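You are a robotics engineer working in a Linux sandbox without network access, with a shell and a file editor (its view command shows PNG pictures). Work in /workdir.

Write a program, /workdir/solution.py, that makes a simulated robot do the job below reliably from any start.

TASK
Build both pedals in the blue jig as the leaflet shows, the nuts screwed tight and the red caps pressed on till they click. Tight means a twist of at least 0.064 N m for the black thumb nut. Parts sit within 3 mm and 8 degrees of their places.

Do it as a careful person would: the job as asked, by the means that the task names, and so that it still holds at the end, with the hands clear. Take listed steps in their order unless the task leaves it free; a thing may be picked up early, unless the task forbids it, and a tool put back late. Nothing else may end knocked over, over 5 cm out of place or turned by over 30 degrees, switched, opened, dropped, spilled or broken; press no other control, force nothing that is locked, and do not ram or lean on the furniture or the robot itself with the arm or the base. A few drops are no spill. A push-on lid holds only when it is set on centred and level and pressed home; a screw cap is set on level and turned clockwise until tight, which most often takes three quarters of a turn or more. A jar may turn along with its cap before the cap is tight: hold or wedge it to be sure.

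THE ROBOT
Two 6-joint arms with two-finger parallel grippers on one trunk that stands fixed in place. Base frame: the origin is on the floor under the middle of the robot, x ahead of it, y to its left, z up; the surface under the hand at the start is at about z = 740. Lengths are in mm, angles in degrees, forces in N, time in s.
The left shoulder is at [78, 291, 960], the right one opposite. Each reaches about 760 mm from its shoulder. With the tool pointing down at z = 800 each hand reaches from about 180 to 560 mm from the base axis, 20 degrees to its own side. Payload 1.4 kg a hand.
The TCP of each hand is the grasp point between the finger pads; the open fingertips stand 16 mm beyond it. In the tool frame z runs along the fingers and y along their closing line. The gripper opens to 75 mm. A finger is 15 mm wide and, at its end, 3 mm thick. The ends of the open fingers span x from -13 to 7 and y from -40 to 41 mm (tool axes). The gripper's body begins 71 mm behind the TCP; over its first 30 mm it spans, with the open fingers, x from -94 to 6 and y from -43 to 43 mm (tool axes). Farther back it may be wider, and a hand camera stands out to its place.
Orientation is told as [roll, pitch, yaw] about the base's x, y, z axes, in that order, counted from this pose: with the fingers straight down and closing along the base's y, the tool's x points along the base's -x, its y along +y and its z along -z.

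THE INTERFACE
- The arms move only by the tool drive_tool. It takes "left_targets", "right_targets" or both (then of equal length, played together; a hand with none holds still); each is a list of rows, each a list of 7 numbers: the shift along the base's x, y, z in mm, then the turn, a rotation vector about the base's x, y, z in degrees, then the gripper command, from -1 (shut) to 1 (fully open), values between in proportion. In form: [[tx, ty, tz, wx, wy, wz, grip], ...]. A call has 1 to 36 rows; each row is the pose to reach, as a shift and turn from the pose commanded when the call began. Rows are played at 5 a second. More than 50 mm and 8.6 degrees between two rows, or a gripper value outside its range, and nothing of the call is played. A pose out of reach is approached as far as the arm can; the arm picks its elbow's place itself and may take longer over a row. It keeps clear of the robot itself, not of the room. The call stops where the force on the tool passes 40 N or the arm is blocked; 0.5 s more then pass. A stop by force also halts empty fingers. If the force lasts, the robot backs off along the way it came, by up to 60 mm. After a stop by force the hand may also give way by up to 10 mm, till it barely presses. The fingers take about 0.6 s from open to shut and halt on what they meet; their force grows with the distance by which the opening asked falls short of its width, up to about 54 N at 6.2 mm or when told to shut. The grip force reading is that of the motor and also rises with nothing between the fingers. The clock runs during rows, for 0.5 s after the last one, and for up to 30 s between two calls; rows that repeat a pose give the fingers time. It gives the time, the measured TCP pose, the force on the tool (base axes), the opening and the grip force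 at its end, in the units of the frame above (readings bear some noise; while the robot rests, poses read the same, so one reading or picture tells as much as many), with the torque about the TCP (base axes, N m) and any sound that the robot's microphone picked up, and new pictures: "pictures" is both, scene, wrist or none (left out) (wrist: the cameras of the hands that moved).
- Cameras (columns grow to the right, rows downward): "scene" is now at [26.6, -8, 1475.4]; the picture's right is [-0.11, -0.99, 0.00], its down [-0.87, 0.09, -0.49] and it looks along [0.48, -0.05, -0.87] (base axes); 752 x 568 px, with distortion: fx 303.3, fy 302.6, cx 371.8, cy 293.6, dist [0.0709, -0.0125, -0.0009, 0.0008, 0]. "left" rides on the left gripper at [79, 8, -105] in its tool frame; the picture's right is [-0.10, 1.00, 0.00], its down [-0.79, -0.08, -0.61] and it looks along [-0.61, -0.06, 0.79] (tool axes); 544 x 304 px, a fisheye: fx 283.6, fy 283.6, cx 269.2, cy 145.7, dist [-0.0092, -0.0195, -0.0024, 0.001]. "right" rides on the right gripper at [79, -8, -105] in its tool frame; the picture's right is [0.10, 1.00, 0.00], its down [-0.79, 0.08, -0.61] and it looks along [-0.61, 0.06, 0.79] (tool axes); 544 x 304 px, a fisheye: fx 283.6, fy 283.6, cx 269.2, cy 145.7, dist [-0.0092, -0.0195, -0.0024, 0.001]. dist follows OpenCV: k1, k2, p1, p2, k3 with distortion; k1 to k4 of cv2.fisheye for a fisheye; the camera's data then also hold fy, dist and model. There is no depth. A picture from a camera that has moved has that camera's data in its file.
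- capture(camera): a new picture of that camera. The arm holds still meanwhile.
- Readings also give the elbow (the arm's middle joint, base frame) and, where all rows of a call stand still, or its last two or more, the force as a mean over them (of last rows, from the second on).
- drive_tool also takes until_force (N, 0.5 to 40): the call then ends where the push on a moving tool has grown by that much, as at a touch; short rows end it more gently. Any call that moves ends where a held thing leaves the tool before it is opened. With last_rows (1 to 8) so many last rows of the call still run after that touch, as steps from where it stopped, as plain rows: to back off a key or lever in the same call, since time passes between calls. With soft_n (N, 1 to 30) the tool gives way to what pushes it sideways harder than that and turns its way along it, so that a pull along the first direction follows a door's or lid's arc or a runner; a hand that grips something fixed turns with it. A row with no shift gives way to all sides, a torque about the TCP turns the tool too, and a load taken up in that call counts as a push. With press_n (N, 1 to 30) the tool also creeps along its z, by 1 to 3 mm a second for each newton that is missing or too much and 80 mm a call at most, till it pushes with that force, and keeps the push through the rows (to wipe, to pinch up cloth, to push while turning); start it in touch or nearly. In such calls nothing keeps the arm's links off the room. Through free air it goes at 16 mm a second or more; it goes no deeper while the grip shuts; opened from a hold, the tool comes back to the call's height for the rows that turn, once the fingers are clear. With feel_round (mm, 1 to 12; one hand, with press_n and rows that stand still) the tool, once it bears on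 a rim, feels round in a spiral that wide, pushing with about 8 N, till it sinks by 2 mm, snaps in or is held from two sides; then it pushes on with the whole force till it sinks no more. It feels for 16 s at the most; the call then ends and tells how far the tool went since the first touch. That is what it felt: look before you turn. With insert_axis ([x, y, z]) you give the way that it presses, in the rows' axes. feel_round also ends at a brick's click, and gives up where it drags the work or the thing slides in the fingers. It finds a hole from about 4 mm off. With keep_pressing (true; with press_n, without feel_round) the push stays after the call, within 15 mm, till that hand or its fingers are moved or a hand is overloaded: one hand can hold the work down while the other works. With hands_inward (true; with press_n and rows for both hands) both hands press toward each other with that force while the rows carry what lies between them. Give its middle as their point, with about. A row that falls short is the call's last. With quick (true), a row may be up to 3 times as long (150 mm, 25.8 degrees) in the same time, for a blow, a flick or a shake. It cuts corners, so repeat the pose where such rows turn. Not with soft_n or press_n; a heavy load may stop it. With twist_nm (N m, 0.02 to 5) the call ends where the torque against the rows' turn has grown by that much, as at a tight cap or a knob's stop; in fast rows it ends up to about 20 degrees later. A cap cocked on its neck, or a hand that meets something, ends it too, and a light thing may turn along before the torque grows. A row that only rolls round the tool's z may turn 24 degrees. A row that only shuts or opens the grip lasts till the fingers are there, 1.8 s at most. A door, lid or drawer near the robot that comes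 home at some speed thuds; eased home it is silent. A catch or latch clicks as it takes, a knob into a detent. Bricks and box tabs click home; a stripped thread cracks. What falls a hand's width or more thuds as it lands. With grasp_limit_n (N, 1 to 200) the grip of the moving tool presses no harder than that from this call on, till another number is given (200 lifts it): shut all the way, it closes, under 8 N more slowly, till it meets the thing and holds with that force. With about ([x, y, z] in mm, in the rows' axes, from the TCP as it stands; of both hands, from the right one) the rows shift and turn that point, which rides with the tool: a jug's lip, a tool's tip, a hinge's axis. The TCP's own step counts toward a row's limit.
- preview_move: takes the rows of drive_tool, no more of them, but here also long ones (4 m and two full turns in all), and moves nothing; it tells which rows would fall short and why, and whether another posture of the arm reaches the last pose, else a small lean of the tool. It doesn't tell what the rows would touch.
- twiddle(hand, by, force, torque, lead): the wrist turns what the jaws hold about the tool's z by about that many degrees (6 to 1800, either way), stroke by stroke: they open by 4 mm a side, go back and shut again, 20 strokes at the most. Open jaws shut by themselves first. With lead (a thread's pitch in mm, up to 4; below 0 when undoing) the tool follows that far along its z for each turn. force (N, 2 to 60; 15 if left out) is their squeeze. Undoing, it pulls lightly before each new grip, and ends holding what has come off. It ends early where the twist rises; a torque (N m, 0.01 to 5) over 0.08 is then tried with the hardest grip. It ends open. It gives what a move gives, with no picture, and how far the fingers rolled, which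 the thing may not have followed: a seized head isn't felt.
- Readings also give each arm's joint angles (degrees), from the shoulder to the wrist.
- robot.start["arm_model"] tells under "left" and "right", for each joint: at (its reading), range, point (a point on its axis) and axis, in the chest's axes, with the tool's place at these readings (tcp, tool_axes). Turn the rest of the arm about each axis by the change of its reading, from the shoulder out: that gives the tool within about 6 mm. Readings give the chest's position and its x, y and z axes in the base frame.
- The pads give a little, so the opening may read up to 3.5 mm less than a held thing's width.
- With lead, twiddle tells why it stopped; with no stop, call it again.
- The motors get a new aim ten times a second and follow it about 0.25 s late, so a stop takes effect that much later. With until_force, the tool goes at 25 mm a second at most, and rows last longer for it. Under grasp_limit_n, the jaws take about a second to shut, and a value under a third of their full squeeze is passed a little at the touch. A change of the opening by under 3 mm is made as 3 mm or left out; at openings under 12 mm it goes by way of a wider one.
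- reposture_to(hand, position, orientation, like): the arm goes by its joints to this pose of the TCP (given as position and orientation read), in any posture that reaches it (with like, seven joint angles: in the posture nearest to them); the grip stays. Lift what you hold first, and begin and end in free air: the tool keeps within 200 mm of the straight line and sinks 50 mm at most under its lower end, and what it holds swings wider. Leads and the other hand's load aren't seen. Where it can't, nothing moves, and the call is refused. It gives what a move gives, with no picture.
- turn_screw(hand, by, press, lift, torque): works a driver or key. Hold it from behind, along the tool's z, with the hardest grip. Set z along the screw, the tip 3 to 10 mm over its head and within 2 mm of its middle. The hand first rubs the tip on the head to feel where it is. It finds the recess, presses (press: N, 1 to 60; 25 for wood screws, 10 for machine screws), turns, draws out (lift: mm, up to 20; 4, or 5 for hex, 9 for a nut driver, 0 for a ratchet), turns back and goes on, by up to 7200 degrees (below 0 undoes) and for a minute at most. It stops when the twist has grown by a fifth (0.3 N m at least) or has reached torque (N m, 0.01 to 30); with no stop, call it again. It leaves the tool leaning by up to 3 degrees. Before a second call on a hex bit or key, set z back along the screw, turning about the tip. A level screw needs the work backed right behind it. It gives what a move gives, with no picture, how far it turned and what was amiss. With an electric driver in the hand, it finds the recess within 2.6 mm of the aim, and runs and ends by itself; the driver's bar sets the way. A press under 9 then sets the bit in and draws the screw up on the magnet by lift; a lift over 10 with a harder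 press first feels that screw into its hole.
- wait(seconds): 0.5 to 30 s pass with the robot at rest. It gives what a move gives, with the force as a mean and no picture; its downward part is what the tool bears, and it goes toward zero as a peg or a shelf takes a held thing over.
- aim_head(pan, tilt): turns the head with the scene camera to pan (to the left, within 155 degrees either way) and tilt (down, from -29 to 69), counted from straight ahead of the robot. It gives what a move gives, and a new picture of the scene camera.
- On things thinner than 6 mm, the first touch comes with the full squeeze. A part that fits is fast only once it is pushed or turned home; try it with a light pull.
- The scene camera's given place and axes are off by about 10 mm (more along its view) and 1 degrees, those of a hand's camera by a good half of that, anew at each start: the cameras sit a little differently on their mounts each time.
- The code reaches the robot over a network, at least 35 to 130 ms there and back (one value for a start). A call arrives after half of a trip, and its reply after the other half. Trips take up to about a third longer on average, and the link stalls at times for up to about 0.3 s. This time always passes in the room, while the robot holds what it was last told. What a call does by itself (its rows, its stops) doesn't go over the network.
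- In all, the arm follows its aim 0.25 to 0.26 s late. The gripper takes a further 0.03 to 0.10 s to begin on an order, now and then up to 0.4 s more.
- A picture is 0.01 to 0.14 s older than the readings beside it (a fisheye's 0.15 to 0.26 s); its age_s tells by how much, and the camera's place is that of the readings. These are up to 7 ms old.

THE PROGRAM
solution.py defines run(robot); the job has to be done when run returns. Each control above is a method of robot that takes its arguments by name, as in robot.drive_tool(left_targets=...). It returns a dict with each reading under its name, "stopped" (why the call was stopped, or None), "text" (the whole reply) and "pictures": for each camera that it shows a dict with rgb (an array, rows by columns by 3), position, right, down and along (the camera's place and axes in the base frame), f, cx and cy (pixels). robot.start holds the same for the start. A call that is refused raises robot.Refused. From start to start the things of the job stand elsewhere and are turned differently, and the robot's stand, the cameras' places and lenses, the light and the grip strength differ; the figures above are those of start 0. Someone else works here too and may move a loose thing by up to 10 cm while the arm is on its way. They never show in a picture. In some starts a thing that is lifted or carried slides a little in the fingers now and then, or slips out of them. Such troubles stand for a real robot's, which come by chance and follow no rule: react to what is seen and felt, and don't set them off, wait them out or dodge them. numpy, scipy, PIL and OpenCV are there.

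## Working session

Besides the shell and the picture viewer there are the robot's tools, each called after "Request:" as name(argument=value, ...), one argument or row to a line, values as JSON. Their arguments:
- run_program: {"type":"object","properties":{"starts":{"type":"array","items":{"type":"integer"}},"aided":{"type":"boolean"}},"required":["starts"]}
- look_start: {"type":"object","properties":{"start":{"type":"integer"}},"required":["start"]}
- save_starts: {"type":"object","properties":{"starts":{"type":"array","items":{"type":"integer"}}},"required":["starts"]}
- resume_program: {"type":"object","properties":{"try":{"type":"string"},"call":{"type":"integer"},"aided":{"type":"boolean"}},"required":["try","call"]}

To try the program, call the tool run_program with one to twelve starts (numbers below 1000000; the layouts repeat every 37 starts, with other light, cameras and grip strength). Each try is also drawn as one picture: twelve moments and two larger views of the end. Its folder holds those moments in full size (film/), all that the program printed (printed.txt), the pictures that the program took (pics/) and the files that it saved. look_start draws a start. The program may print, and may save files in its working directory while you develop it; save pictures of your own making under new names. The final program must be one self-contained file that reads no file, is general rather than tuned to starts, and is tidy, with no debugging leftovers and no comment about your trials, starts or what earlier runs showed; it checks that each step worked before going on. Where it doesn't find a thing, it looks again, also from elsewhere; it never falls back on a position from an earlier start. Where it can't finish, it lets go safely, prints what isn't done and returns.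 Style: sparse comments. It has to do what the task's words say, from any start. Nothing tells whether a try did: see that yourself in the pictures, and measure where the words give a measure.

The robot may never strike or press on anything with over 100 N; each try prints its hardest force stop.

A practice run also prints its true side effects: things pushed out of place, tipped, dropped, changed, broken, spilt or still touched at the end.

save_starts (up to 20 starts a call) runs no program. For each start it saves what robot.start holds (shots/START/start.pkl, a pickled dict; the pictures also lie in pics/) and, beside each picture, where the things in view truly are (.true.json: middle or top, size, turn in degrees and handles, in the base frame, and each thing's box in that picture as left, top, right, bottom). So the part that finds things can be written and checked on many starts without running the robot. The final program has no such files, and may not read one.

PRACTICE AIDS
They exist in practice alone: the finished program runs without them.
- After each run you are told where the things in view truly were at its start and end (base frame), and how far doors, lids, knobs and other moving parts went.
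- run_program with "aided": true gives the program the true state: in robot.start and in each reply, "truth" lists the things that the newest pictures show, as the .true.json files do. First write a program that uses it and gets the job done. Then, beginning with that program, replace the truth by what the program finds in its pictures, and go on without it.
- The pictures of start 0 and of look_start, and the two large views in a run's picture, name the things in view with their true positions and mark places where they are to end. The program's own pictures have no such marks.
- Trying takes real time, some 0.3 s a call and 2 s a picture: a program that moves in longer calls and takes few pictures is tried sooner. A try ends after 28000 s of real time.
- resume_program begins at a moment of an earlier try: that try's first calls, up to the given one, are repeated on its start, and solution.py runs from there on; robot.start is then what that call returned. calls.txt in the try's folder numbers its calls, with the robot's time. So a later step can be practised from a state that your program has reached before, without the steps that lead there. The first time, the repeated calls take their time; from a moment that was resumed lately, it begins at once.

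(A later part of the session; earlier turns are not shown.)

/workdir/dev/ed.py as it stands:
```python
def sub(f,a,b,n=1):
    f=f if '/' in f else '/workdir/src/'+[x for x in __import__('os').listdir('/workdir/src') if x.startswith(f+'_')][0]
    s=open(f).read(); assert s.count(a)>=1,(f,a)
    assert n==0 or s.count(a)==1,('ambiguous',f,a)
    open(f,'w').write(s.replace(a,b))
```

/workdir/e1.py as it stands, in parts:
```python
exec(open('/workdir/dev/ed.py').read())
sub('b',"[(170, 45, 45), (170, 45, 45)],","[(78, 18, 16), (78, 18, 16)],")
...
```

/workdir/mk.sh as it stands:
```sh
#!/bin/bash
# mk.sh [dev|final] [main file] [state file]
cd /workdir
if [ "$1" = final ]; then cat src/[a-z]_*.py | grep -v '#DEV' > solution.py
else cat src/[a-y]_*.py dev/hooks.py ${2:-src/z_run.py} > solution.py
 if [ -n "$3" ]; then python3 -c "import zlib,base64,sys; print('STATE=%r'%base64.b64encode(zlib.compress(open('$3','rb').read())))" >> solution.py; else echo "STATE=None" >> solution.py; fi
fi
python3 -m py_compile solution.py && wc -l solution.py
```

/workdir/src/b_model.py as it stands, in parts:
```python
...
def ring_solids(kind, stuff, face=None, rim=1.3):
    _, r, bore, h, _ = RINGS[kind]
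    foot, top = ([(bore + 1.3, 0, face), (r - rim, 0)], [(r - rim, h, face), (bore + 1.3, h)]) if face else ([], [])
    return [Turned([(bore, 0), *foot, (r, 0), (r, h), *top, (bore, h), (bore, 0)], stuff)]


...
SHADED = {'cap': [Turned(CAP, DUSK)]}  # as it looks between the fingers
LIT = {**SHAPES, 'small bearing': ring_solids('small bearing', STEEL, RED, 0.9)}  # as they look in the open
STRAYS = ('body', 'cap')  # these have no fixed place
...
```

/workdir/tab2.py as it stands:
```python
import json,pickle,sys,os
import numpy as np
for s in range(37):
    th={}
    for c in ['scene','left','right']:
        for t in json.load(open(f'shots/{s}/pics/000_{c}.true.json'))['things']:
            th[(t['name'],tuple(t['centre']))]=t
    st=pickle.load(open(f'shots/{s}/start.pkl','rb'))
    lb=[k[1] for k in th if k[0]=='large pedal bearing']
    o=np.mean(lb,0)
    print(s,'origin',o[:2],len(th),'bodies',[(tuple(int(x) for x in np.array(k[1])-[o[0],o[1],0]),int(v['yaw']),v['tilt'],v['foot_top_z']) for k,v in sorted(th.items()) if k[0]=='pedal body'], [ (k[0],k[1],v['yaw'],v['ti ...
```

```bash
cd /workdir; export OMP_NUM_THREADS=1; python3 - <<'E'
exec(open('/workdir/dev/ed.py').read())
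sub('b',"ring_solids('small bearing', STEEL, RED, 0.9)}","ring_solids('small bearing', STEEL, PINK, 0.9)}")
E
cat t17.py; ./mk.sh dev; (timeout 560 python3 dev/sim.py stub 25 > /tmp/s25.txt 2>&1 &) ; timeout 500 python3 t17.py 021_start60 2>&1 | tail -30
```

```text
exec(open('/workdir/dev/lib.py').read())
import re
order=list(STEPS)
def scan(v,T,kind,y,shade):
    home=Pose((JIG_X,y,STEPS[kind][0])); t=Thing(kind,SHAPES[kind]); out=[]; t.shade=shade
    for h in np.arange(5.5 if kind=='nut' else 0,STEPS[kind][2][0][0]+3 if kind not in('seal','large bearing','body','reflector') else 11,2.5):
        t.put(home.shifted(Z*h),spread((.4,.4,1.5),2)); fit([v],T+[t],[t],only=[t],reaches=(4,2,2))
        if t.pose.p[2]-home.p[2]>-1.8: out.append((t.found*min(1,t.shown/8),t.pose.p[2]-home.p[2],t.shown))
    return max(out,default=(0,0,0))
res={}
SH=(1,.6,.35)
for run in sys.argv[1:]:
    L=open(rundir(run)+'/log.txt').read().split('\n')
    for i,l in enumerate(L):
        m=re.match(r'  in seat (.*?) \[(.*?)\] (\S+) (\d+) (\w+)',l)
        if not m: continue
        n=int(next(re.match(r'  #(\d+)',x) for x in L[i::-1] if x.startswith('  #')).group(1)); kind=m.group(1)
        v,T,r=load(run,n); balance(v,T)
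        mine=[t for t in T if t.kind==kind and abs(t.pose.p[0]-JIG_X)<8 and abs(t.pose.p[1])<110]
        tgt=[x for x in L[i::-1] if x.startswith('route '+kind)][0]; y=float(re.findall(r'to\[\S+ (\S+)\]',tgt)[-1])
        T=[t for t in T if not(t in mine and abs(t.pose.p[1]-y)<5)]
        ss=[scan(v,T,kind,y,s) for s in SH]; s=max(ss); nxt=''
        k=order.index(kind)
        if kind in('spindle','seal','body','small bearing','bush') and s[0]>.3 and s[1]<1.8:
            t=Thing(kind,SHAPES[kind],Pose((JIG_X,y,STEPS[kind][0]))); nxt=order[k+1]; res.setdefault(nxt+' ABSENT',[]).append('/'.join('%.2f@%.0f'%scan(v,T+[t],nxt,y,q)[:2] for q in SH))
        res.setdefault(kind,[]).append('/'.join('%.2f@%.0f'%q[:2] for q in ss)+('(%s#%d)'%(run[2:].replace('_start','s'),n) if s[0]<.5 else ''))
for k in sorted(res): print(k,*sorted(res[k]),sep='  ')
2274 solution.py
body  0.54@-0/0.55@-0/0.52@-0  0.59@0/0.47@1/0.34@1
bush  0.52@0/0.53@0/0.48@0  0.62@-0/0.53@-0/0.40@0
bush ABSENT  0.00@18/0.00@18/0.00@5  0.00@5/0.01@5/0.02@5
cap  0.62@0/0.75@1/0.86@1  0.65@0/0.78@1/0.97@1  0.92@0/0.92@0/0.92@0  0.94@-0/0.94@-0/0.94@-0
large bearing  0.62@0/0.59@0/0.51@1  0.66@1/0.64@1/0.55@1
large bearing ABSENT  0.00@10/0.01@9/0.00@10  0.02@3/0.04@9/0.05@5
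nut  0.75@6/0.78@6/0.78@6  0.77@6/0.77@6/0.78@6
nut ABSENT  0.03@5/0.05@4/0.04@4  0.09@4/0.08@10/0.14@11
reflector  0.19@0/0.57@-0/0.81@-0  0.21@2/0.62@-0/0.80@0  0.22@-0/0.67@-0/0.69@-0  0.24@0/0.63@-0/0.74@0
seal  0.20@0/0.22@-1/0.16@-0(1s60#34)  0.81@-1/0.44@-0/0.13@1  0.91@0/0.94@-0/0.66@-0
seal ABSENT  0.00@0/0.03@3/0.06@3  0.00@10/0.02@0/0.05@0
small bearing  0.55@5/0.55@6/0.46@6  0.70@5/0.74@5/0.68@5  0.88@-0/0.65@-0/0.49@1  0.97@-0/0.82@-1/0.81@-1
small bearing ABSENT  0.08@22/0.10@11/0.10@8  0.16@5/0.16@3/0.27@1
spindle  0.85@0/0.85@0/0.85@0  0.95@1/0.96@1/0.96@1
```

```bash
cd /workdir; sleep 120; cat /tmp/s25.txt; tail -5 off/stub_25/log.txt; python3 tab2.py | head -60
```

```text
Both pedals are built.
stub 25  placed 20 of 20 sim t 1339 cpu 76 looks 210 {'WORLD coll': 110, 'set down': 5}
    miss -0.0 -0.0 -0.0 [-0.0 0.0 -0.0] gap 5.9 F[0.0 0.0 0.0] lag[0.0 0.0 0.0]
  edge 52 at 46.0 [0.0 0.0] gap 5.9 F[0.0 0.0 0.0] lag[0.0 0.0 0.0]
  lowered [0.0 0.0 8.5] gap 5.9 F[0.0 0.0 0.0] lag[0.0 0.0 0.0]
== checkpoint (c750 t1333 r77)
END [] (c752 t1339 r77)
0 origin [332. -25.] 16 bodies [((48, -182, 792), -99, 0, [752.0, 832.0]), ((180, 215, 796), -90, 0, [756.0, 836.0])] []
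1 origin [332. -75.] 16 bodies [((-11, -313, 792), -11, 0, [752.0, 832.0]), ((204, 282, 792), 7, 0, [752.0, 832.0])] []
2 origin [432.  75.] 16 bodies [((-72, -249, 780), 70, 0, [740.0, 820.0]), ((279, 295, 754), -90, 89, [739.0, 768.0])] []
3 origin [382. -25.] 16 bodies [((-68, -42, 780), -106, 0, [740.0, 820.0]), ((264, 35, 753), -92, 90, [740.0, 766.0])] []
4 origin [332.  25.] 16 bodies [((155, -181, 793), 140, 7, [748.0, 838.0]), ((180, 215, 796), -90, 0, [756.0, 836.0])] []
5 origin [282. -75.] 16 bodies [((162, 274, 792), -126, 0, [752.0, 832.0]), ((240, -30, 780), -85, 0, [740.0, 820.0])] []
6 origin [282. -25.] 16 bodies [((58, -289, 792), 104, 0, [752.0, 832.0]), ((260, 322, 753), 123, 90, [740.0, 766.0])] []
7 origin [232. -75.] 16 bodies [((-9, -375, 764), 179, 74, [740.0, 788.0]), ((58, 310, 792), -99, 0, [752.0, 832.0])] []
8 origin [382. -75.] 16 bodies [((116, -340, 780), -17, 0, [740.0, 820.0]), ((264, 228, 756), 122, 95, [736.0, 776.0])] []
9 origin [382.  25.] 16 bodies [((174, -252, 792), 14, 0, [752.0, 832.0]), ((265, 190, 756), -128, 95, [736.0, 776.0])] []
10 origin [282. -25.] 16 bodies [((30, -348, 780), -176, 0, [740.0, 820.0]), ((142, 249, 772), 51, 81, [749.0, 796.0])] [('pedal spindle', (383.0, 258.0, 814.0), -89.0, 3)]
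11 origin [382.  25.] 16 bodies [((20, -331, 780), 180, 0, [740.0, 820.0]), ((281, 20, 753), 86, 90, [740.0, 766.0])] []
12 origin [332.  25.] 16 bodies [((130, 193, 792), 99, 0, [752.0, 832.0]), ((243, -161, 780), -104, 0, [740.0, 820.0])] []
13 origin [282.  25.] 16 bodies [((46, 147, 792), 92, 0, [752.0, 832.0]), ((150, -301, 792), 75, 0, [752.0, 832.0])] []
14 origin [332. -25.] 16 bodies [((243, -206, 783), 39, 9, [736.0, 829.0]), ((266, 273, 757), 121, 96, [737.0, 776.0])] []
15 origin [432. -25.] 16 bodies [((146, -359, 756), -27, 95, [736.0, 776.0]), ((216, 143, 766), -162, 90, [737.0, 795.0])] []
16 origin [382. -25.] 16 bodies [((34, -373, 764), 168, 74, [738.0, 789.0]), ((216, 274, 792), 36, 0, [752.0, 832.0])] []
17 origin [282. -75.] 16 bodies [((175, 265, 792), 41, 0, [752.0, 832.0]), ((270, -172, 756), 125, 94, [736.0, 775.0])] []
18 origin [332. -75.] 16 bodies [((189, 250, 792), 111, 0, [752.0, 832.0]), ((191, -181, 792), -29, 0, [752.0, 832.0])] []
19 origin [382.  25.] 16 bodies [((55, -39, 792), -109, 0, [752.0, 832.0]), ((215, 150, 792), 90, 0, [752.0, 832.0])] []
20 origin [332. -25.] 16 bodies [((46, -40, 792), 98, 0, [752.0, 832.0]), ((160, 231, 792), -178, 0, [752.0, 832.0])] []
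21 origin [332. -25.] 16 bodies [((50, -307, 792), 69, 0, [752.0, 832.0]), ((151, 203, 793), 177, 7, [748.0, 838.0])] []
22 origin [432. -25.] 16 bodies [((180, -215, 796), -90, 0, [756.0, 836.0]), ((206, 274, 792), 32, 0, [752.0, 832.0])] []
23 origin [ 282. -125.] 16 bodies [((181, -290, 792), -156, 0, [752.0, 832.0]), ((270, 89, 753), 70, 90, [740.0, 766.0])] []
24 origin [382.  25.] 16 bodies [((187, -257, 793), 120, 7, [748.0, 838.0]), ((241, 227, 783), -170, 9, [736.0, 829.0])] []
25 origin [432.  25.] 16 bodies [((238, 183, 783), 151, 9, [736.0, 830.0]), ((270, -167, 753), -85, 90, [737.0, 769.0])] []
26 origin [432. -25.] 16 bodies [((-74, -228, 780), 104, 0, [740.0, 820.0]), ((186, 269, 792), -120, 0, [752.0, 832.0])] []
27 origin [332. -75.] 16 bodies [((30, -346, 780), 176, 0, [740.0, 820.0]), ((242, 212, 780), 103, 0, [740.0, 820.0])] []
28 origin [332. -25.] 16 bodies [((159, -186, 793), -54, 7, [748.0, 838.0]), ((204, 260, 792), 11, 0, [752.0, 832.0])] []
29 origin [382.  25.] 16 bodies [((124, -334, 780), 5, 0, [740.0, 820.0]), ((217, 250, 792), 136, 0, [752.0, 832.0])] []
30 origin [432. -75.] 16 bodies [((150, 214, 793), -143, 4, [750.0, 836.0]), ((195, -170, 792), -177, 0, [752.0, 832.0])] []
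31 origin [432. -75.] 16 bodies [((183, -287, 792), -58, 0, [752.0, 832.0]), ((188, 310, 792), 115, 0, [752.0, 832.0])] []
32 origin [ 432. -125.] 16 bodies [((167, -254, 792), 1, 0, [752.0, 832.0]), ((216, 273, 792), 59, 0, [752.0, 832.0])] []
33 origin [432. -25.] 16 bodies [((183, 262, 792), 113, 0, [752.0, 832.0]), ((263, -164, 756), -46, 95, [736.0, 777.0])] []
34 origin [382.  25.] 16 bodies [((153, 286, 792), 103, 0, [752.0, 832.0]), ((182, -265, 793), 72, 6, [749.0, 837.0])] []
35 origin [382.  75.] 16 bodies [((147, -204, 792), 47, 0, [752.0, 832.0]), ((211, 224, 792), -101, 0, [752.0, 832.0])] []
36 origin [ 382. -125.] 16 bodies [((57, 90, 792), -102, 0, [752.0, 832.0]), ((76, -45, 792), 83, 0, [752.0, 832.0])] []
```

```bash
cd /workdir; grep 'WORLD coll' off/stub_25/log.txt | cut -c1-70 | awk '{print $3,$4,$5,$6,$7}' | sort | uniq -c | sort -rn | head; grep -n 'WORLD coll' off/stub_25/log.txt | head -5; cp -r src bak/src_r025; cat lg.sh
```

```text
      6 -1.3 left [142.2 65.7 146.2]
      6 -0.7 right [142.7 -67.8 146.2]
      5 -1.7 left [143.8 66.2 123.3]
      5 -1.3 left [144.1 66.6 131.3]
      3 -2.0 left [141.3 67.9 43.2]
      3 -1.7 right [142.1 -67.1 123.2]
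      3 -1.5 right [142.5 -67.9 131.2]
      3 -1.4 right [141.6 -68.5 43.2]
      3 -0.2 right [233.3 -45.6 8.6]
      2 -2.0 left [141.3 68.0 43.2]
8:    WORLD collision -0.2 right [233.3 -45.6 8.6]
9:    WORLD collision -0.2 right [233.3 -45.6 8.6]
10:    WORLD collision -0.2 right [233.3 -45.6 8.6]
12:    WORLD collision -0.2 right [233.0 -44.8 8.6]
13:    WORLD collision -0.2 right [232.6 -44.0 8.6]
#!/bin/bash
# lg.sh run_start [from-call to-call] : compact log
f=/workdir/runs/$1/log.txt
if [ -z "$2" ]; then grep -v -E '^  #|^    miss |checkpoint|^pick|^  shut|^later|^  STOP|  raised|  hunt|missing\?' $f | sed -E 's/ gap [0-9.]+ F/ F/; s/ to\[[-0-9. ]*\]//; s/ r[0-9]+\)/)/' | cut -c1-150
else awk -v a=$2 -v b=$3 '{ if (match($0,/[ (]c[0-9]+ /)) c=substr($0,RSTART+2,RLENGTH-3)+0; if (c>=a && c<=b) print }' $f | cut -c1-185; fi
```

Request:
run_program(
  starts=[93,62,39,40,45,48,70,44],
)

```text
start 93: the program ran to its end; ended at 581 s after 270 calls; force stops 0; side effects: none; picture: runs/025_start93/film.png
truly, at the start (base frame, mm): pedal spindle middle [485.0, 305.0, 814.0], turned -90.0 degrees; green shaft seal middle [382.0, 180.0, 764.0], turned -90.0 degrees; large pedal bearing middle [382.0, 70.0, 765.0], turned -90.0 degrees; pedal body middle [597.0, 175.0, 792.0], turned 90.0 degrees; small pedal bearing middle [382.0, 235.0, 765.0], turned -90.0 degrees; brass bush middle [382.0, 125.0, 766.0], turned -90.0 degrees; amber reflector middle [470.0, 190.0, 782.0], turned -90.0 degrees; amber reflector middle [470.0, 245.0, 782.0], turned -90.0 degrees; pedal spindle middle [485.0, -255.0, 814.0], turned -90.0 degrees; green shaft seal middle [382.0, -130.0, 764.0], turned -90.0 degrees; large pedal bearing middle [382.0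, -20.0, 765.0], turned -90.0 degrees; pedal body middle [437.0, -14.0, 792.0], turned -109.0 degrees; small pedal bearing middle [382.0, -185.0, 765.0], turned -90.0 degrees; brass bush middle [382.0, -75.0, 766.0], turned -90.0 degrees; amber reflector middle [470.0, -140.0, 782.0], turned -90.0 degrees; amber reflector middle [470.0, -195.0, 782.0], turned -90.0 degrees
truly, at the end (base frame, mm): pedal spindle middle [532.0, 89.0, 816.0], turned -150.0 degrees; green shaft seal middle [532.0, 89.0, 778.0], turned -165.0 degrees; pedal body middle [532.0, 90.0, 820.0], turned 90.0 degrees; small pedal bearing middle [382.0, 235.0, 765.0], turned -90.0 degrees; brass bush middle [382.0, 125.0, 766.0], turned -90.0 degrees; amber reflector middle [470.0, 190.0, 782.0], turned -90.0 degrees; amber reflector middle [470.0, 245.0, 782.0], turned -90.0 degrees; pedal spindle middle [532.0, -39.0, 816.0], turned -90.0 degrees; pedal body middle [532.0, -39.0, 820.0], turned -90.0 degrees; small pedal bearing middle [623.0, -40.0, 743.0], turned -97.0 degrees; brass bush middle [382.0, -75.0, 766.0], turned -90.0 degrees; amber reflector middle [470.0, -140.0, 782.0], turned -90.0 degrees; amber reflector middle [470.0, -195.0, 782.0], turned -90.0 degrees; black thumb nut middle [382.0, 290.0, 767.0], turned -90.0 degrees; red dust cap middle [432.0, 77.0, 766.0], turned -42.0 degrees; black thumb nut middle [382.0, -240.0, 767.0], turned -90.0 degrees
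Trying again: the small bearing did not reach its seat
Trying again: there is no way to carry the small bearing
Trying again: there is no way to carry the small bearing
Trying again: there is no way to carry the small bearing
Trying again: there is no way to carry the small bearing
Giving up: there is no way to carry the small bearing
Stopped: a step failed 6 times
Not fitted: bush, bush, small bearing, small bearing, nut, nut, reflector, reflector, reflector, reflector, cap, cap

start 62: the program ran to its end; ended at 1781 s after 855 calls; force stops 0; side effects: none; picture: runs/025_start62/film.png
truly, at the start (base frame, mm): pedal spindle middle [535.0, 305.0, 814.0], turned -90.0 degrees; green shaft seal middle [432.0, 180.0, 764.0], turned -90.0 degrees; large pedal bearing middle [432.0, 70.0, 765.0], turned -90.0 degrees; pedal body middle [670.0, 208.0, 783.0], turned 151.0 degrees; small pedal bearing middle [432.0, 235.0, 765.0], turned -90.0 degrees; brass bush middle [432.0, 125.0, 766.0], turned -90.0 degrees; amber reflector middle [520.0, 190.0, 782.0], turned -90.0 degrees; amber reflector middle [520.0, 245.0, 782.0], turned -90.0 degrees; pedal spindle middle [535.0, -255.0, 814.0], turned -90.0 degrees; green shaft seal middle [432.0, -130.0, 764.0], turned -90.0 degrees; large pedal bearing middle [432.0, -20.0, 765.0], turned -90.0 degrees; pedal body middle [702.0, -142.0, 753.0], turned -85.0 degrees; small pedal bearing middle [432.0, -185.0, 765.0], turned -90.0 degrees; brass bush middle [432.0, -75.0, 766.0], turned -90.0 degrees; amber reflector middle [520.0, -140.0, 782.0], turned -90.0 degrees; amber reflector middle [520.0, -195.0, 782.0], turned -90.0 degrees
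truly, at the end (base frame, mm): green shaft seal middle [582.0, 89.0, 778.0], turned -162.0 degrees; pedal body middle [582.0, 89.0, 820.0], turned 91.0 degrees; amber reflector middle [583.0, 52.0, 824.0], turned -89.0 degrees; amber reflector middle [582.0, 126.0, 824.0], turned -89.0 degrees; pedal spindle middle [582.0, -39.0, 816.0], turned -93.0 degrees; green shaft seal middle [582.0, -39.0, 778.0], turned -105.0 degrees; pedal body middle [582.0, -39.0, 820.0], turned -90.0 degrees; amber reflector middle [583.0, -2.0, 824.0], turned -90.0 degrees; amber reflector middle [582.0, -76.0, 824.0], turned -90.0 degrees; red dust cap middle [582.0, 89.0, 870.0], turned 119.0 degrees; red dust cap middle [582.0, -39.0, 870.0], turned 12.0 degrees; folded red jersey middle [505.0, -474.0, 771.0], turned -89.0 degrees; folded red jersey middle [515.0, -470.0, 750.0], turned -91.0 degrees
Trying again: the cap is not where it was
Both pedals are built.

start 39: the program ran to its end; ended at 1944 s after 927 calls; force stops 0; side effects: none; picture: runs/025_start39/film.png
truly, at the start (base frame, mm): pedal spindle middle [535.0, 355.0, 814.0], turned -90.0 degrees; green shaft seal middle [432.0, 230.0, 764.0], turned -90.0 degrees; large pedal bearing middle [432.0, 120.0, 765.0], turned -90.0 degrees; pedal body middle [711.0, 370.0, 754.0], turned -90.0 degrees; small pedal bearing middle [432.0, 285.0, 765.0], turned -90.0 degrees; brass bush middle [432.0, 175.0, 766.0], turned -90.0 degrees; amber reflector middle [520.0, 240.0, 782.0], turned -90.0 degrees; amber reflector middle [520.0, 295.0, 782.0], turned -90.0 degrees; pedal spindle middle [535.0, -205.0, 814.0], turned -90.0 degrees; green shaft seal middle [432.0, -80.0, 764.0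], turned -90.0 degrees; large pedal bearing middle [432.0, 30.0, 765.0], turned -90.0 degrees; pedal body middle [360.0, -174.0, 780.0], turned 70.0 degrees; small pedal bearing middle [432.0, -135.0, 765.0], turned -90.0 degrees; brass bush middle [432.0, -25.0, 766.0], turned -90.0 degrees; amber reflector middle [520.0, -90.0, 782.0], turned -90.0 degrees; amber reflector middle [520.0, -145.0, 782.0], turned -90.0 degrees
truly, at the end (base frame, mm): pedal body middle [582.0, 140.0, 820.0], turned 90.0 degrees; amber reflector middle [520.0, 240.0, 782.0], turned -90.0 degrees; amber reflector middle [520.0, 295.0, 782.0], turned -90.0 degrees; pedal spindle middle [548.0, 36.0, 783.0], turned -133.0 degrees; green shaft seal middle [523.0, 63.0, 773.0], turned -129.0 degrees; pedal body middle [551.0, 32.0, 784.0], turned 47.0 degrees; amber reflector middle [520.0, -90.0, 782.0], turned -90.0 degrees; amber reflector middle [520.0, -145.0, 782.0], turned -90.0 degrees; red dust cap middle [582.0, 140.0, 870.0], turned -164.0 degrees; red dust cap middle [583.0, -4.0, 798.0], turned 49.0 degrees; folded red jersey middle [505.0, -424.0, 771.0], turned -89.0 degrees; folded red jersey middle [515.0, -420.0, 750.0], turned -91.0 degrees
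Trying again: the cap is not where it was
Trying again: the fingers did not get the body
Trying again: the cap did not reach its seat
Trying again: the cap did not reach its seat
Trying again: the board with the jig is not to be seen
Trying again: there is no way to carry the cap
Trying again: there is no way to carry the cap
Giving up: there is no way to carry the cap
Stopped: a step failed 6 times
Not fitted: reflector, reflector, reflector, reflector, cap

start 40: the program ran to its end; ended at 2037 s after 862 calls; force stops 0; side effects: none; picture: runs/025_start40/film.png
truly, at the start (base frame, mm): pedal spindle middle [485.0, 255.0, 814.0], turned -90.0 degrees; green shaft seal middle [382.0, 130.0, 764.0], turned -90.0 degrees; large pedal bearing middle [382.0, 20.0, 765.0], turned -90.0 degrees; pedal body middle [646.0, 10.0, 753.0], turned -92.0 degrees; small pedal bearing middle [382.0, 185.0, 765.0], turned -90.0 degrees; brass bush middle [382.0, 75.0, 766.0], turned -90.0 degrees; amber reflector middle [470.0, 140.0, 782.0], turned -90.0 degrees; amber reflector middle [470.0, 195.0, 782.0], turned -90.0 degrees; pedal spindle middle [485.0, -305.0, 814.0], turned -90.0 degrees; green shaft seal middle [382.0, -180.0, 764.0], turned -90.0 degrees; large pedal bearing middle [382.0, -70.0, 765.0], turned -90.0 degrees; pedal body middle [314.0, -67.0, 780.0], turned -106.0 degrees; small pedal bearing middle [382.0, -235.0, 765.0], turned -90.0 degrees; brass bush middle [382.0, -125.0, 766.0], turned -90.0 degrees; amber reflector middle [470.0, -190.0, 782.0], turned -90.0 degrees; amber reflector middle [470.0, -245.0, 782.0], turned -90.0 degrees
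truly, at the end (base frame, mm): pedal spindle middle [532.0, 39.0, 816.0], turned -150.0 degrees; pedal body middle [532.0, 39.0, 820.0], turned -90.0 degrees; small pedal bearing middle [535.0, 37.0, 874.0], turned -121.0 degrees; brass bush middle [382.0, 75.0, 766.0], turned -90.0 degrees; amber reflector middle [470.0, 140.0, 782.0], turned -90.0 degrees; amber reflector middle [470.0, 195.0, 782.0], turned -90.0 degrees; pedal spindle middle [532.0, -89.0, 816.0], turned -90.0 degrees; pedal body middle [532.0, -89.0, 820.0], turned -90.0 degrees; small pedal bearing middle [532.0, -89.0, 857.0], turned -75.0 degrees; brass bush middle [382.0, -125.0, 766.0], turned -90.0 degrees; amber reflector middle [470.0, -190.0, 782.0], turned -90.0 degrees; amber reflector middle [470.0, -245.0, 782.0], turned -90.0 degrees; black thumb nut middle [382.0, 240.0, 767.0], turned -90.0 degrees; red dust cap middle [465.0, 100.0, 766.0], turned 45.0 degrees; black thumb nut middle [382.0, -290.0, 767.0], turned -90.0 degrees; red dust cap middle [567.0, -329.0, 766.0], turned -91.0 degrees
Trying again: the small bearing did not reach its seat
Trying again: there is no way to carry the small bearing
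Trying again: there is no way to carry the small bearing
Trying again: a small bearing is not to be found
Trying again: there is no way to carry the small bearing
Giving up: there is no way to carry the small bearing
Stopped: a step failed 6 times
Not fitted: bush, bush, small bearing, nut, nut, reflector, reflector, reflector, reflector, cap, cap

start 45: the program ran to its end; ended at 1958 s after 807 calls; force stops 0; side effects: none; picture: runs/025_start45/film.png
truly, at the start (base frame, mm): pedal spindle middle [485.0, 205.0, 814.0], turned -90.0 degrees; green shaft seal middle [382.0, 80.0, 764.0], turned -90.0 degrees; large pedal bearing middle [382.0, -30.0, 765.0], turned -90.0 degrees; pedal body middle [646.0, 154.0, 756.0], turned 122.0 degrees; small pedal bearing middle [382.0, 135.0, 765.0], turned -90.0 degrees; brass bush middle [382.0, 25.0, 766.0], turned -90.0 degrees; amber reflector middle [470.0, 90.0, 782.0], turned -90.0 degrees; amber reflector middle [470.0, 145.0, 782.0], turned -90.0 degrees; pedal spindle middle [485.0, -355.0, 814.0], turned -90.0 degrees; green shaft seal middle [382.0, -230.0, 764.0], turned -90.0 degrees; large pedal bearing middle [382.0, -120.0, 765.0], turned -90.0 degrees; pedal body middle [498.0, -415.0, 780.0], turned -17.0 degrees; small pedal bearing middle [382.0, -285.0, 765.0], turned -90.0 degrees; brass bush middle [382.0, -175.0, 766.0], turned -90.0 degrees; amber reflector middle [470.0, -240.0, 782.0], turned -90.0 degrees; amber reflector middle [470.0, -295.0, 782.0], turned -90.0 degrees
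truly, at the end (base frame, mm): pedal spindle middle [532.0, -11.0, 816.0], turned -150.0 degrees; pedal body middle [532.0, -11.0, 820.0], turned -90.0 degrees; small pedal bearing middle [532.0, -11.0, 863.0], turned -78.0 degrees; brass bush middle [382.0, 25.0, 766.0], turned -90.0 degrees; amber reflector middle [470.0, 90.0, 782.0], turned -90.0 degrees; amber reflector middle [470.0, 145.0, 782.0], turned -90.0 degrees; pedal spindle middle [532.0, -139.0, 816.0], turned -90.0 degrees; pedal body middle [532.0, -139.0, 820.0], turned -90.0 degrees; brass bush middle [382.0, -175.0, 766.0], turned -90.0 degrees; amber reflector middle [470.0, -240.0, 782.0], turned -90.0 degrees; amber reflector middle [470.0, -295.0, 782.0], turned -90.0 degrees; black thumb nut middle [382.0, 190.0, 767.0], turned -90.0 degrees; red dust cap middle [537.0, 212.0, 766.0], turned 89.0 degrees; black thumb nut middle [382.0, -340.0, 767.0], turned -90.0 degrees; red dust cap middle [427.0, 173.0, 766.0], turned -106.0 degrees; folded red jersey middle [455.0, -575.0, 771.0], turned -89.0 degrees
Trying again: the body slipped out of the fingers
Trying again: the small bearing did not reach its seat
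Trying again: there is no way to carry the small bearing
Trying again: there is no way to carry the small bearing
Trying again: there is no way to carry the small bearing
Trying again: a small bearing is not to be found
Giving up: a small bearing is not to be found
Stopped: a step failed 6 times
Not fitted: bush, bush, small bearing, nut, nut, reflector, reflector, reflector, reflector, cap, cap

start 48: the program ran to its end; ended at 511 s after 194 calls; force stops 0; side effects: none; picture: runs/025_start48/film.png
truly, at the start (base frame, mm): pedal spindle middle [485.0, 305.0, 814.0], turned -90.0 degrees; green shaft seal middle [382.0, 180.0, 764.0], turned -90.0 degrees; large pedal bearing middle [382.0, 70.0, 765.0], turned -90.0 degrees; pedal body middle [663.0, 45.0, 753.0], turned 86.0 degrees; small pedal bearing middle [382.0, 235.0, 765.0], turned -90.0 degrees; brass bush middle [382.0, 125.0, 766.0], turned -90.0 degrees; amber reflector middle [470.0, 190.0, 782.0], turned -90.0 degrees; amber reflector middle [470.0, 245.0, 782.0], turned -90.0 degrees; pedal spindle middle [485.0, -255.0, 814.0], turned -90.0 degrees; green shaft seal middle [382.0, -130.0, 764.0], turned -90.0 degrees; large pedal bearing middle [382.0, -20.0, 765.0], turned -90.0 degrees; pedal body middle [402.0, -306.0, 780.0], turned 180.0 degrees; small pedal bearing middle [382.0, -185.0, 765.0], turned -90.0 degrees; brass bush middle [382.0, -75.0, 766.0], turned -90.0 degrees; amber reflector middle [470.0, -140.0, 782.0], turned -90.0 degrees; amber reflector middle [470.0, -195.0, 782.0], turned -90.0 degrees
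truly, at the end (base frame, mm): pedal spindle middle [532.0, 89.0, 816.0], turned -150.0 degrees; green shaft seal middle [532.0, 89.0, 778.0], turned -105.0 degrees; large pedal bearing middle [532.0, 89.0, 783.0], turned -162.0 degrees; pedal body middle [663.0, 45.0, 753.0], turned 86.0 degrees; small pedal bearing middle [382.0, 235.0, 765.0], turned -90.0 degrees; brass bush middle [382.0, 125.0, 766.0], turned -90.0 degrees; amber reflector middle [470.0, 190.0, 782.0], turned -90.0 degrees; amber reflector middle [470.0, 245.0, 782.0], turned -90.0 degrees; pedal spindle middle [532.0, -39.0, 816.0], turned -90.0 degrees; green shaft seal middle [532.0, -39.0, 778.0], turned -105.0 degrees; large pedal bearing middle [532.0, -39.0, 783.0], turned -124.0 degrees; pedal body middle [402.0, -306.0, 780.0], turned 180.0 degrees; small pedal bearing middle [382.0, -185.0, 765.0], turned -90.0 degrees; brass bush middle [382.0, -75.0, 766.0], turned -90.0 degrees; amber reflector middle [470.0, -140.0, 782.0], turned -90.0 degrees; amber reflector middle [470.0, -195.0, 782.0], turned -90.0 degrees
Trying again: there is no way to carry the body
Trying again: there is no way to carry the body
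Giving up: there is no way to carry the body
Trying again: there is no way to carry the body
Trying again: there is no way to carry the body
Trying again: there is no way to carry the body
Trying again: there is no way to carry the body
Trying again: there is no way to carry the body
Giving up: there is no way to carry the body
Stopped: a step failed 6 times
Not fitted: bush, bush, small bearing, small bearing, nut, nut, reflector, reflector, reflector, reflector, body, body, cap, cap

start 70: the program ran to its end; ended at 1474 s after 757 calls; force stops 0; side effects: none; picture: runs/025_start70/film.png
truly, at the start (base frame, mm): pedal spindle middle [535.0, 255.0, 814.0], turned -90.0 degrees; green shaft seal middle [432.0, 130.0, 764.0], turned -90.0 degrees; large pedal bearing middle [432.0, 20.0, 765.0], turned -90.0 degrees; pedal body middle [615.0, 237.0, 792.0], turned 113.0 degrees; small pedal bearing middle [432.0, 185.0, 765.0], turned -90.0 degrees; brass bush middle [432.0, 75.0, 766.0], turned -90.0 degrees; amber reflector middle [520.0, 140.0, 782.0], turned -90.0 degrees; amber reflector middle [520.0, 195.0, 782.0], turned -90.0 degrees; pedal spindle middle [535.0, -305.0, 814.0], turned -90.0 degrees; green shaft seal middle [432.0, -180.0, 764.0], turned -90.0 degrees; large pedal bearing middle [432.0, -70.0, 765.0], turned -90.0 degrees; pedal body middle [695.0, -189.0, 756.0], turned -46.0 degrees; small pedal bearing middle [432.0, -235.0, 765.0], turned -90.0 degrees; brass bush middle [432.0, -125.0, 766.0], turned -90.0 degrees; amber reflector middle [520.0, -190.0, 782.0], turned -90.0 degrees; amber reflector middle [520.0, -245.0, 782.0], turned -90.0 degrees
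truly, at the end (base frame, mm): pedal spindle middle [583.0, 39.0, 816.0], turned -151.0 degrees; green shaft seal middle [583.0, 39.0, 778.0], turned -166.0 degrees; pedal body middle [583.0, 39.0, 820.0], turned 91.0 degrees; amber reflector middle [583.0, 2.0, 824.0], turned -89.0 degrees; amber reflector middle [582.0, 76.0, 824.0], turned -87.0 degrees; pedal spindle middle [583.0, -89.0, 816.0], turned -91.0 degrees; green shaft seal middle [583.0, -89.0, 778.0], turned -103.0 degrees; pedal body middle [583.0, -89.0, 820.0], turned -89.0 degrees; amber reflector middle [582.0, -52.0, 824.0], turned -90.0 degrees; amber reflector middle [583.0, -126.0, 824.0], turned -88.0 degrees; red dust cap middle [583.0, 39.0, 870.0], turned -157.0 degrees; red dust cap middle [583.0, -89.0, 870.0], turned -172.0 degrees; folded red jersey middle [505.0, -524.0, 771.0], turned -89.0 degrees; folded red jersey middle [515.0, -520.0, 750.0], turned -91.0 degrees; new bearing middle [638.0, 463.0, 762.0], turned -90.0 degrees
Both pedals are built.

start 44: the program ran to its end; ended at 1482 s after 707 calls; force stops 0; side effects: none; picture: runs/025_start44/film.png
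truly, at the start (base frame, mm): pedal spindle middle [335.0, 205.0, 814.0], turned -90.0 degrees; green shaft seal middle [232.0, 80.0, 764.0], turned -90.0 degrees; large pedal bearing middle [232.0, -30.0, 765.0], turned -90.0 degrees; pedal body middle [290.0, 235.0, 792.0], turned -98.0 degrees; small pedal bearing middle [232.0, 135.0, 765.0], turned -90.0 degrees; brass bush middle [232.0, 25.0, 766.0], turned -90.0 degrees; amber reflector middle [320.0, 90.0, 782.0], turned -90.0 degrees; amber reflector middle [320.0, 145.0, 782.0], turned -90.0 degrees; pedal spindle middle [335.0, -355.0, 814.0], turned -90.0 degrees; green shaft seal middle [232.0, -230.0, 764.0], turned -90.0 degrees; large pedal bearing middle [232.0, -120.0, 765.0], turned -90.0 degrees; pedal body middle [223.0, -450.0, 764.0], turned 179.0 degrees; small pedal bearing middle [232.0, -285.0, 765.0], turned -90.0 degrees; brass bush middle [232.0, -175.0, 766.0], turned -90.0 degrees; amber reflector middle [320.0, -240.0, 782.0], turned -90.0 degrees; amber reflector middle [320.0, -295.0, 782.0], turned -90.0 degrees
truly, at the end (base frame, mm): pedal body middle [382.0, -11.0, 820.0], turned -90.0 degrees; amber reflector middle [382.0, -48.0, 824.0], turned -89.0 degrees; amber reflector middle [382.0, 26.0, 824.0], turned -91.0 degrees; green shaft seal middle [382.0, -139.0, 778.0], turned -16.0 degrees; pedal body middle [382.0, -139.0, 820.0], turned 91.0 degrees; amber reflector middle [382.0, -102.0, 824.0], turned -90.0 degrees; amber reflector middle [382.0, -177.0, 824.0], turned -89.0 degrees; red dust cap middle [382.0, -11.0, 870.0], turned -68.0 degrees; red dust cap middle [382.0, -139.0, 870.0], turned 80.0 degrees; folded red jersey middle [305.0, -576.0, 771.0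], turned -88.0 degrees; new bearing middle [438.0, 413.0, 762.0], turned -90.0 degrees; folded red jersey middle [315.0, -571.0, 750.0], turned -91.0 degrees; scrap tin middle [525.0, 375.0, 754.0], turned -90.0 degrees; pedal parts board middle [320.0, -75.0, 755.0], turned -90.0 degrees; pedal jig middle [382.0, -75.0, 773.0], turned -90.0 degrees; yellow cloth middle [587.0, -483.0, 760.0], its own corners [[614.0, -609.0, 741.0], [581.0, -478.0, 741.0], [468.0, -388.0, 741.0], [686.0, -462.0, 741.0]], 31% lying open
Both pedals are built.
```

```bash
cd /workdir; for s in 93 40 45; do echo "=== $s"; grep -n -E 'route small|TROUBLE' runs/025_start$s/log.txt | cut -c1-140 | head -5; done; ./lg.sh 025_start93 235 262
```

```text
=== 93
184:route small bearing r(15,30)(15,30) g[0.0 3.0] d13 to[149.8 -64.0] 2.2  (c200 t380 r501)
236:TROUBLE the small bearing did not reach its seat (c253 t472 r646)
237:route small bearing  inf  (c253 t472 r653)
239:TROUBLE there is no way to carry the small bearing (c253 t472 r665)
244:route small bearing  inf  (c257 t494 r686)
=== 40
241:route small bearing r(15,25)(30,25) g[0.0 3.0] d12 to[149.8 -64.0] 2.0  (c260 t496 r716)
258:route small bearing l(15,30)(-15,30) g[0.0 3.0] d13 to[149.8 64.0] 2.2  (c278 t526 r763)
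380:TROUBLE the small bearing did not reach its seat (c419 t854 r1119)
381:route small bearing  inf  (c419 t854 r1131)
383:TROUBLE there is no way to carry the small bearing (c419 t854 r1165)
=== 45
253:TROUBLE the body slipped out of the fingers (c278 t608 r838)
287:route small bearing r(15,15)(30,15) g[0.0 3.0] d12 to[149.8 -64.0] 1.0  (c314 t678 r966)
305:route small bearing r(15,25)(30,25) g[0.0 3.0] d12 to[149.8 64.0] 2.1  (c333 t706 r1007)
365:TROUBLE the small bearing did not reach its seat (c402 t859 r1159)
366:route small bearing  inf  (c402 t859 r1161)
  #80 c236 r 850 0.80 e[0.9 -1.0 -0.4][0.0 -0.0 -0.0]
    missing? small bearing [149.4 -64.5 111.2] 46 0.07 3
  in seat small bearing [-0.5 0.0 9.2] 0.35 56 False
  #81 c239 r 619 0.89 e[0.3 0.6 -0.5][0.1 0.0 0.1]
  in seat small bearing [-0.5 0.0 9.2] 0.35 28 False
  #82 c241 r 800 0.92 e[0.4 -0.4 -0.1][-0.2 -0.0 0.1]
  in seat small bearing [-0.5 0.0 9.2] 0.35 24 False
  #83 c244 l 644 0.91 e[-0.7 -1.2 -0.1][0.1 -0.1 0.2]
  in seat small bearing [-0.5 0.0 9.2] 0.35 24 False
  #84 c246 l 1076 0.83 e[0.5 -0.3 -0.6][0.0 -0.1 -0.2]
  hunt small bearing [('0.46', '[235.0 -64.0]'), ('0.37', '[369.0 124.0]'), ('0.33', '[293.0 254.0]')]
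  #85 c248 l 1030 0.85 e[0.6 0.5 -0.1][0.3 -0.0 -0.1]
  inspect small bearing [149.3 -64.5 30.0] -> [189.1 -52.5 27.3] [-0.9 0.3 0.2] merit 0.16 (0.18 0.37 0.12) lead 0.00
  #86 c250 l 563 0.80 e[-0.5 1.8 -0.1][-0.0 0.1 0.4]
  inspect small bearing [186.3 -51.5 27.9] -> [187.4 -51.5 29.2] [-1.0 0.0 -0.1] merit 0.03 (0.19 0.19 0.14) lead 0.08
  #87 c253 r 741 0.81 e[-1.1 2.0 0.2][0.0 0.2 0.1]
  inspect small bearing [235.0 -64.0 -2.0] -> [241.0 -64.9 -10.6] [0.2 0.3 0.9] merit 0.83 (0.55 0.80 0.09) lead 0.70
  raised: the small bearing did not reach its seat
TROUBLE the small bearing did not reach its seat (c253 t472 r646)
route small bearing  inf  (c253 t472 r653)
  raised: there is no way to carry the small bearing
TROUBLE there is no way to carry the small bearing (c253 t472 r665)
  #88 c255 r 816 0.80 e[0.2 -1.2 -0.3][0.1 0.1 -0.1]
  hunt small bearing [('0.41', '[239.0 -70.0]'), ('0.29', '[73.0 -140.0]'), ('0.29', '[117.0 194.0]')]
  #89 c257 r 563 0.86 e[-0.3 -1.7 -0.8][-0.2 0.4 -0.1]
  inspect small bearing [241.5 -64.0 -2.0] -> [241.6 -65.4 -10.5] [0.2 0.3 0.9] merit 0.89 (0.61 0.82 0.09) lead 0.69
route small bearing  inf  (c257 t494 r686)
  raised: there is no way to carry the small bearing
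TROUBLE there is no way to carry the small bearing (c257 t494 r691)
  #90 c259 r 788 0.80 e[0.2 1.2 0.4][0.1 -0.0 0.0]
  hunt small bearing [('0.42', '[239.0 -70.0]'), ('0.34', '[117.0 192.0]'), ('0.28', '[73.0 -140.0]')]
  #91 c261 r 567 0.86 e[-0.8 -1.5 -0.2][-0.1 0.3 0.0]
  inspect small bearing [242.2 -64.6 -2.0] -> [241.5 -65.5 -10.5] [0.3 0.2 0.9] merit 0.84 (0.62 0.79 0.10) lead 0.48
route small bearing  inf  (c261 t516 r711)
  raised: there is no way to carry the small bearing
TROUBLE there is no way to carry the small bearing (c261 t516 r715)
```

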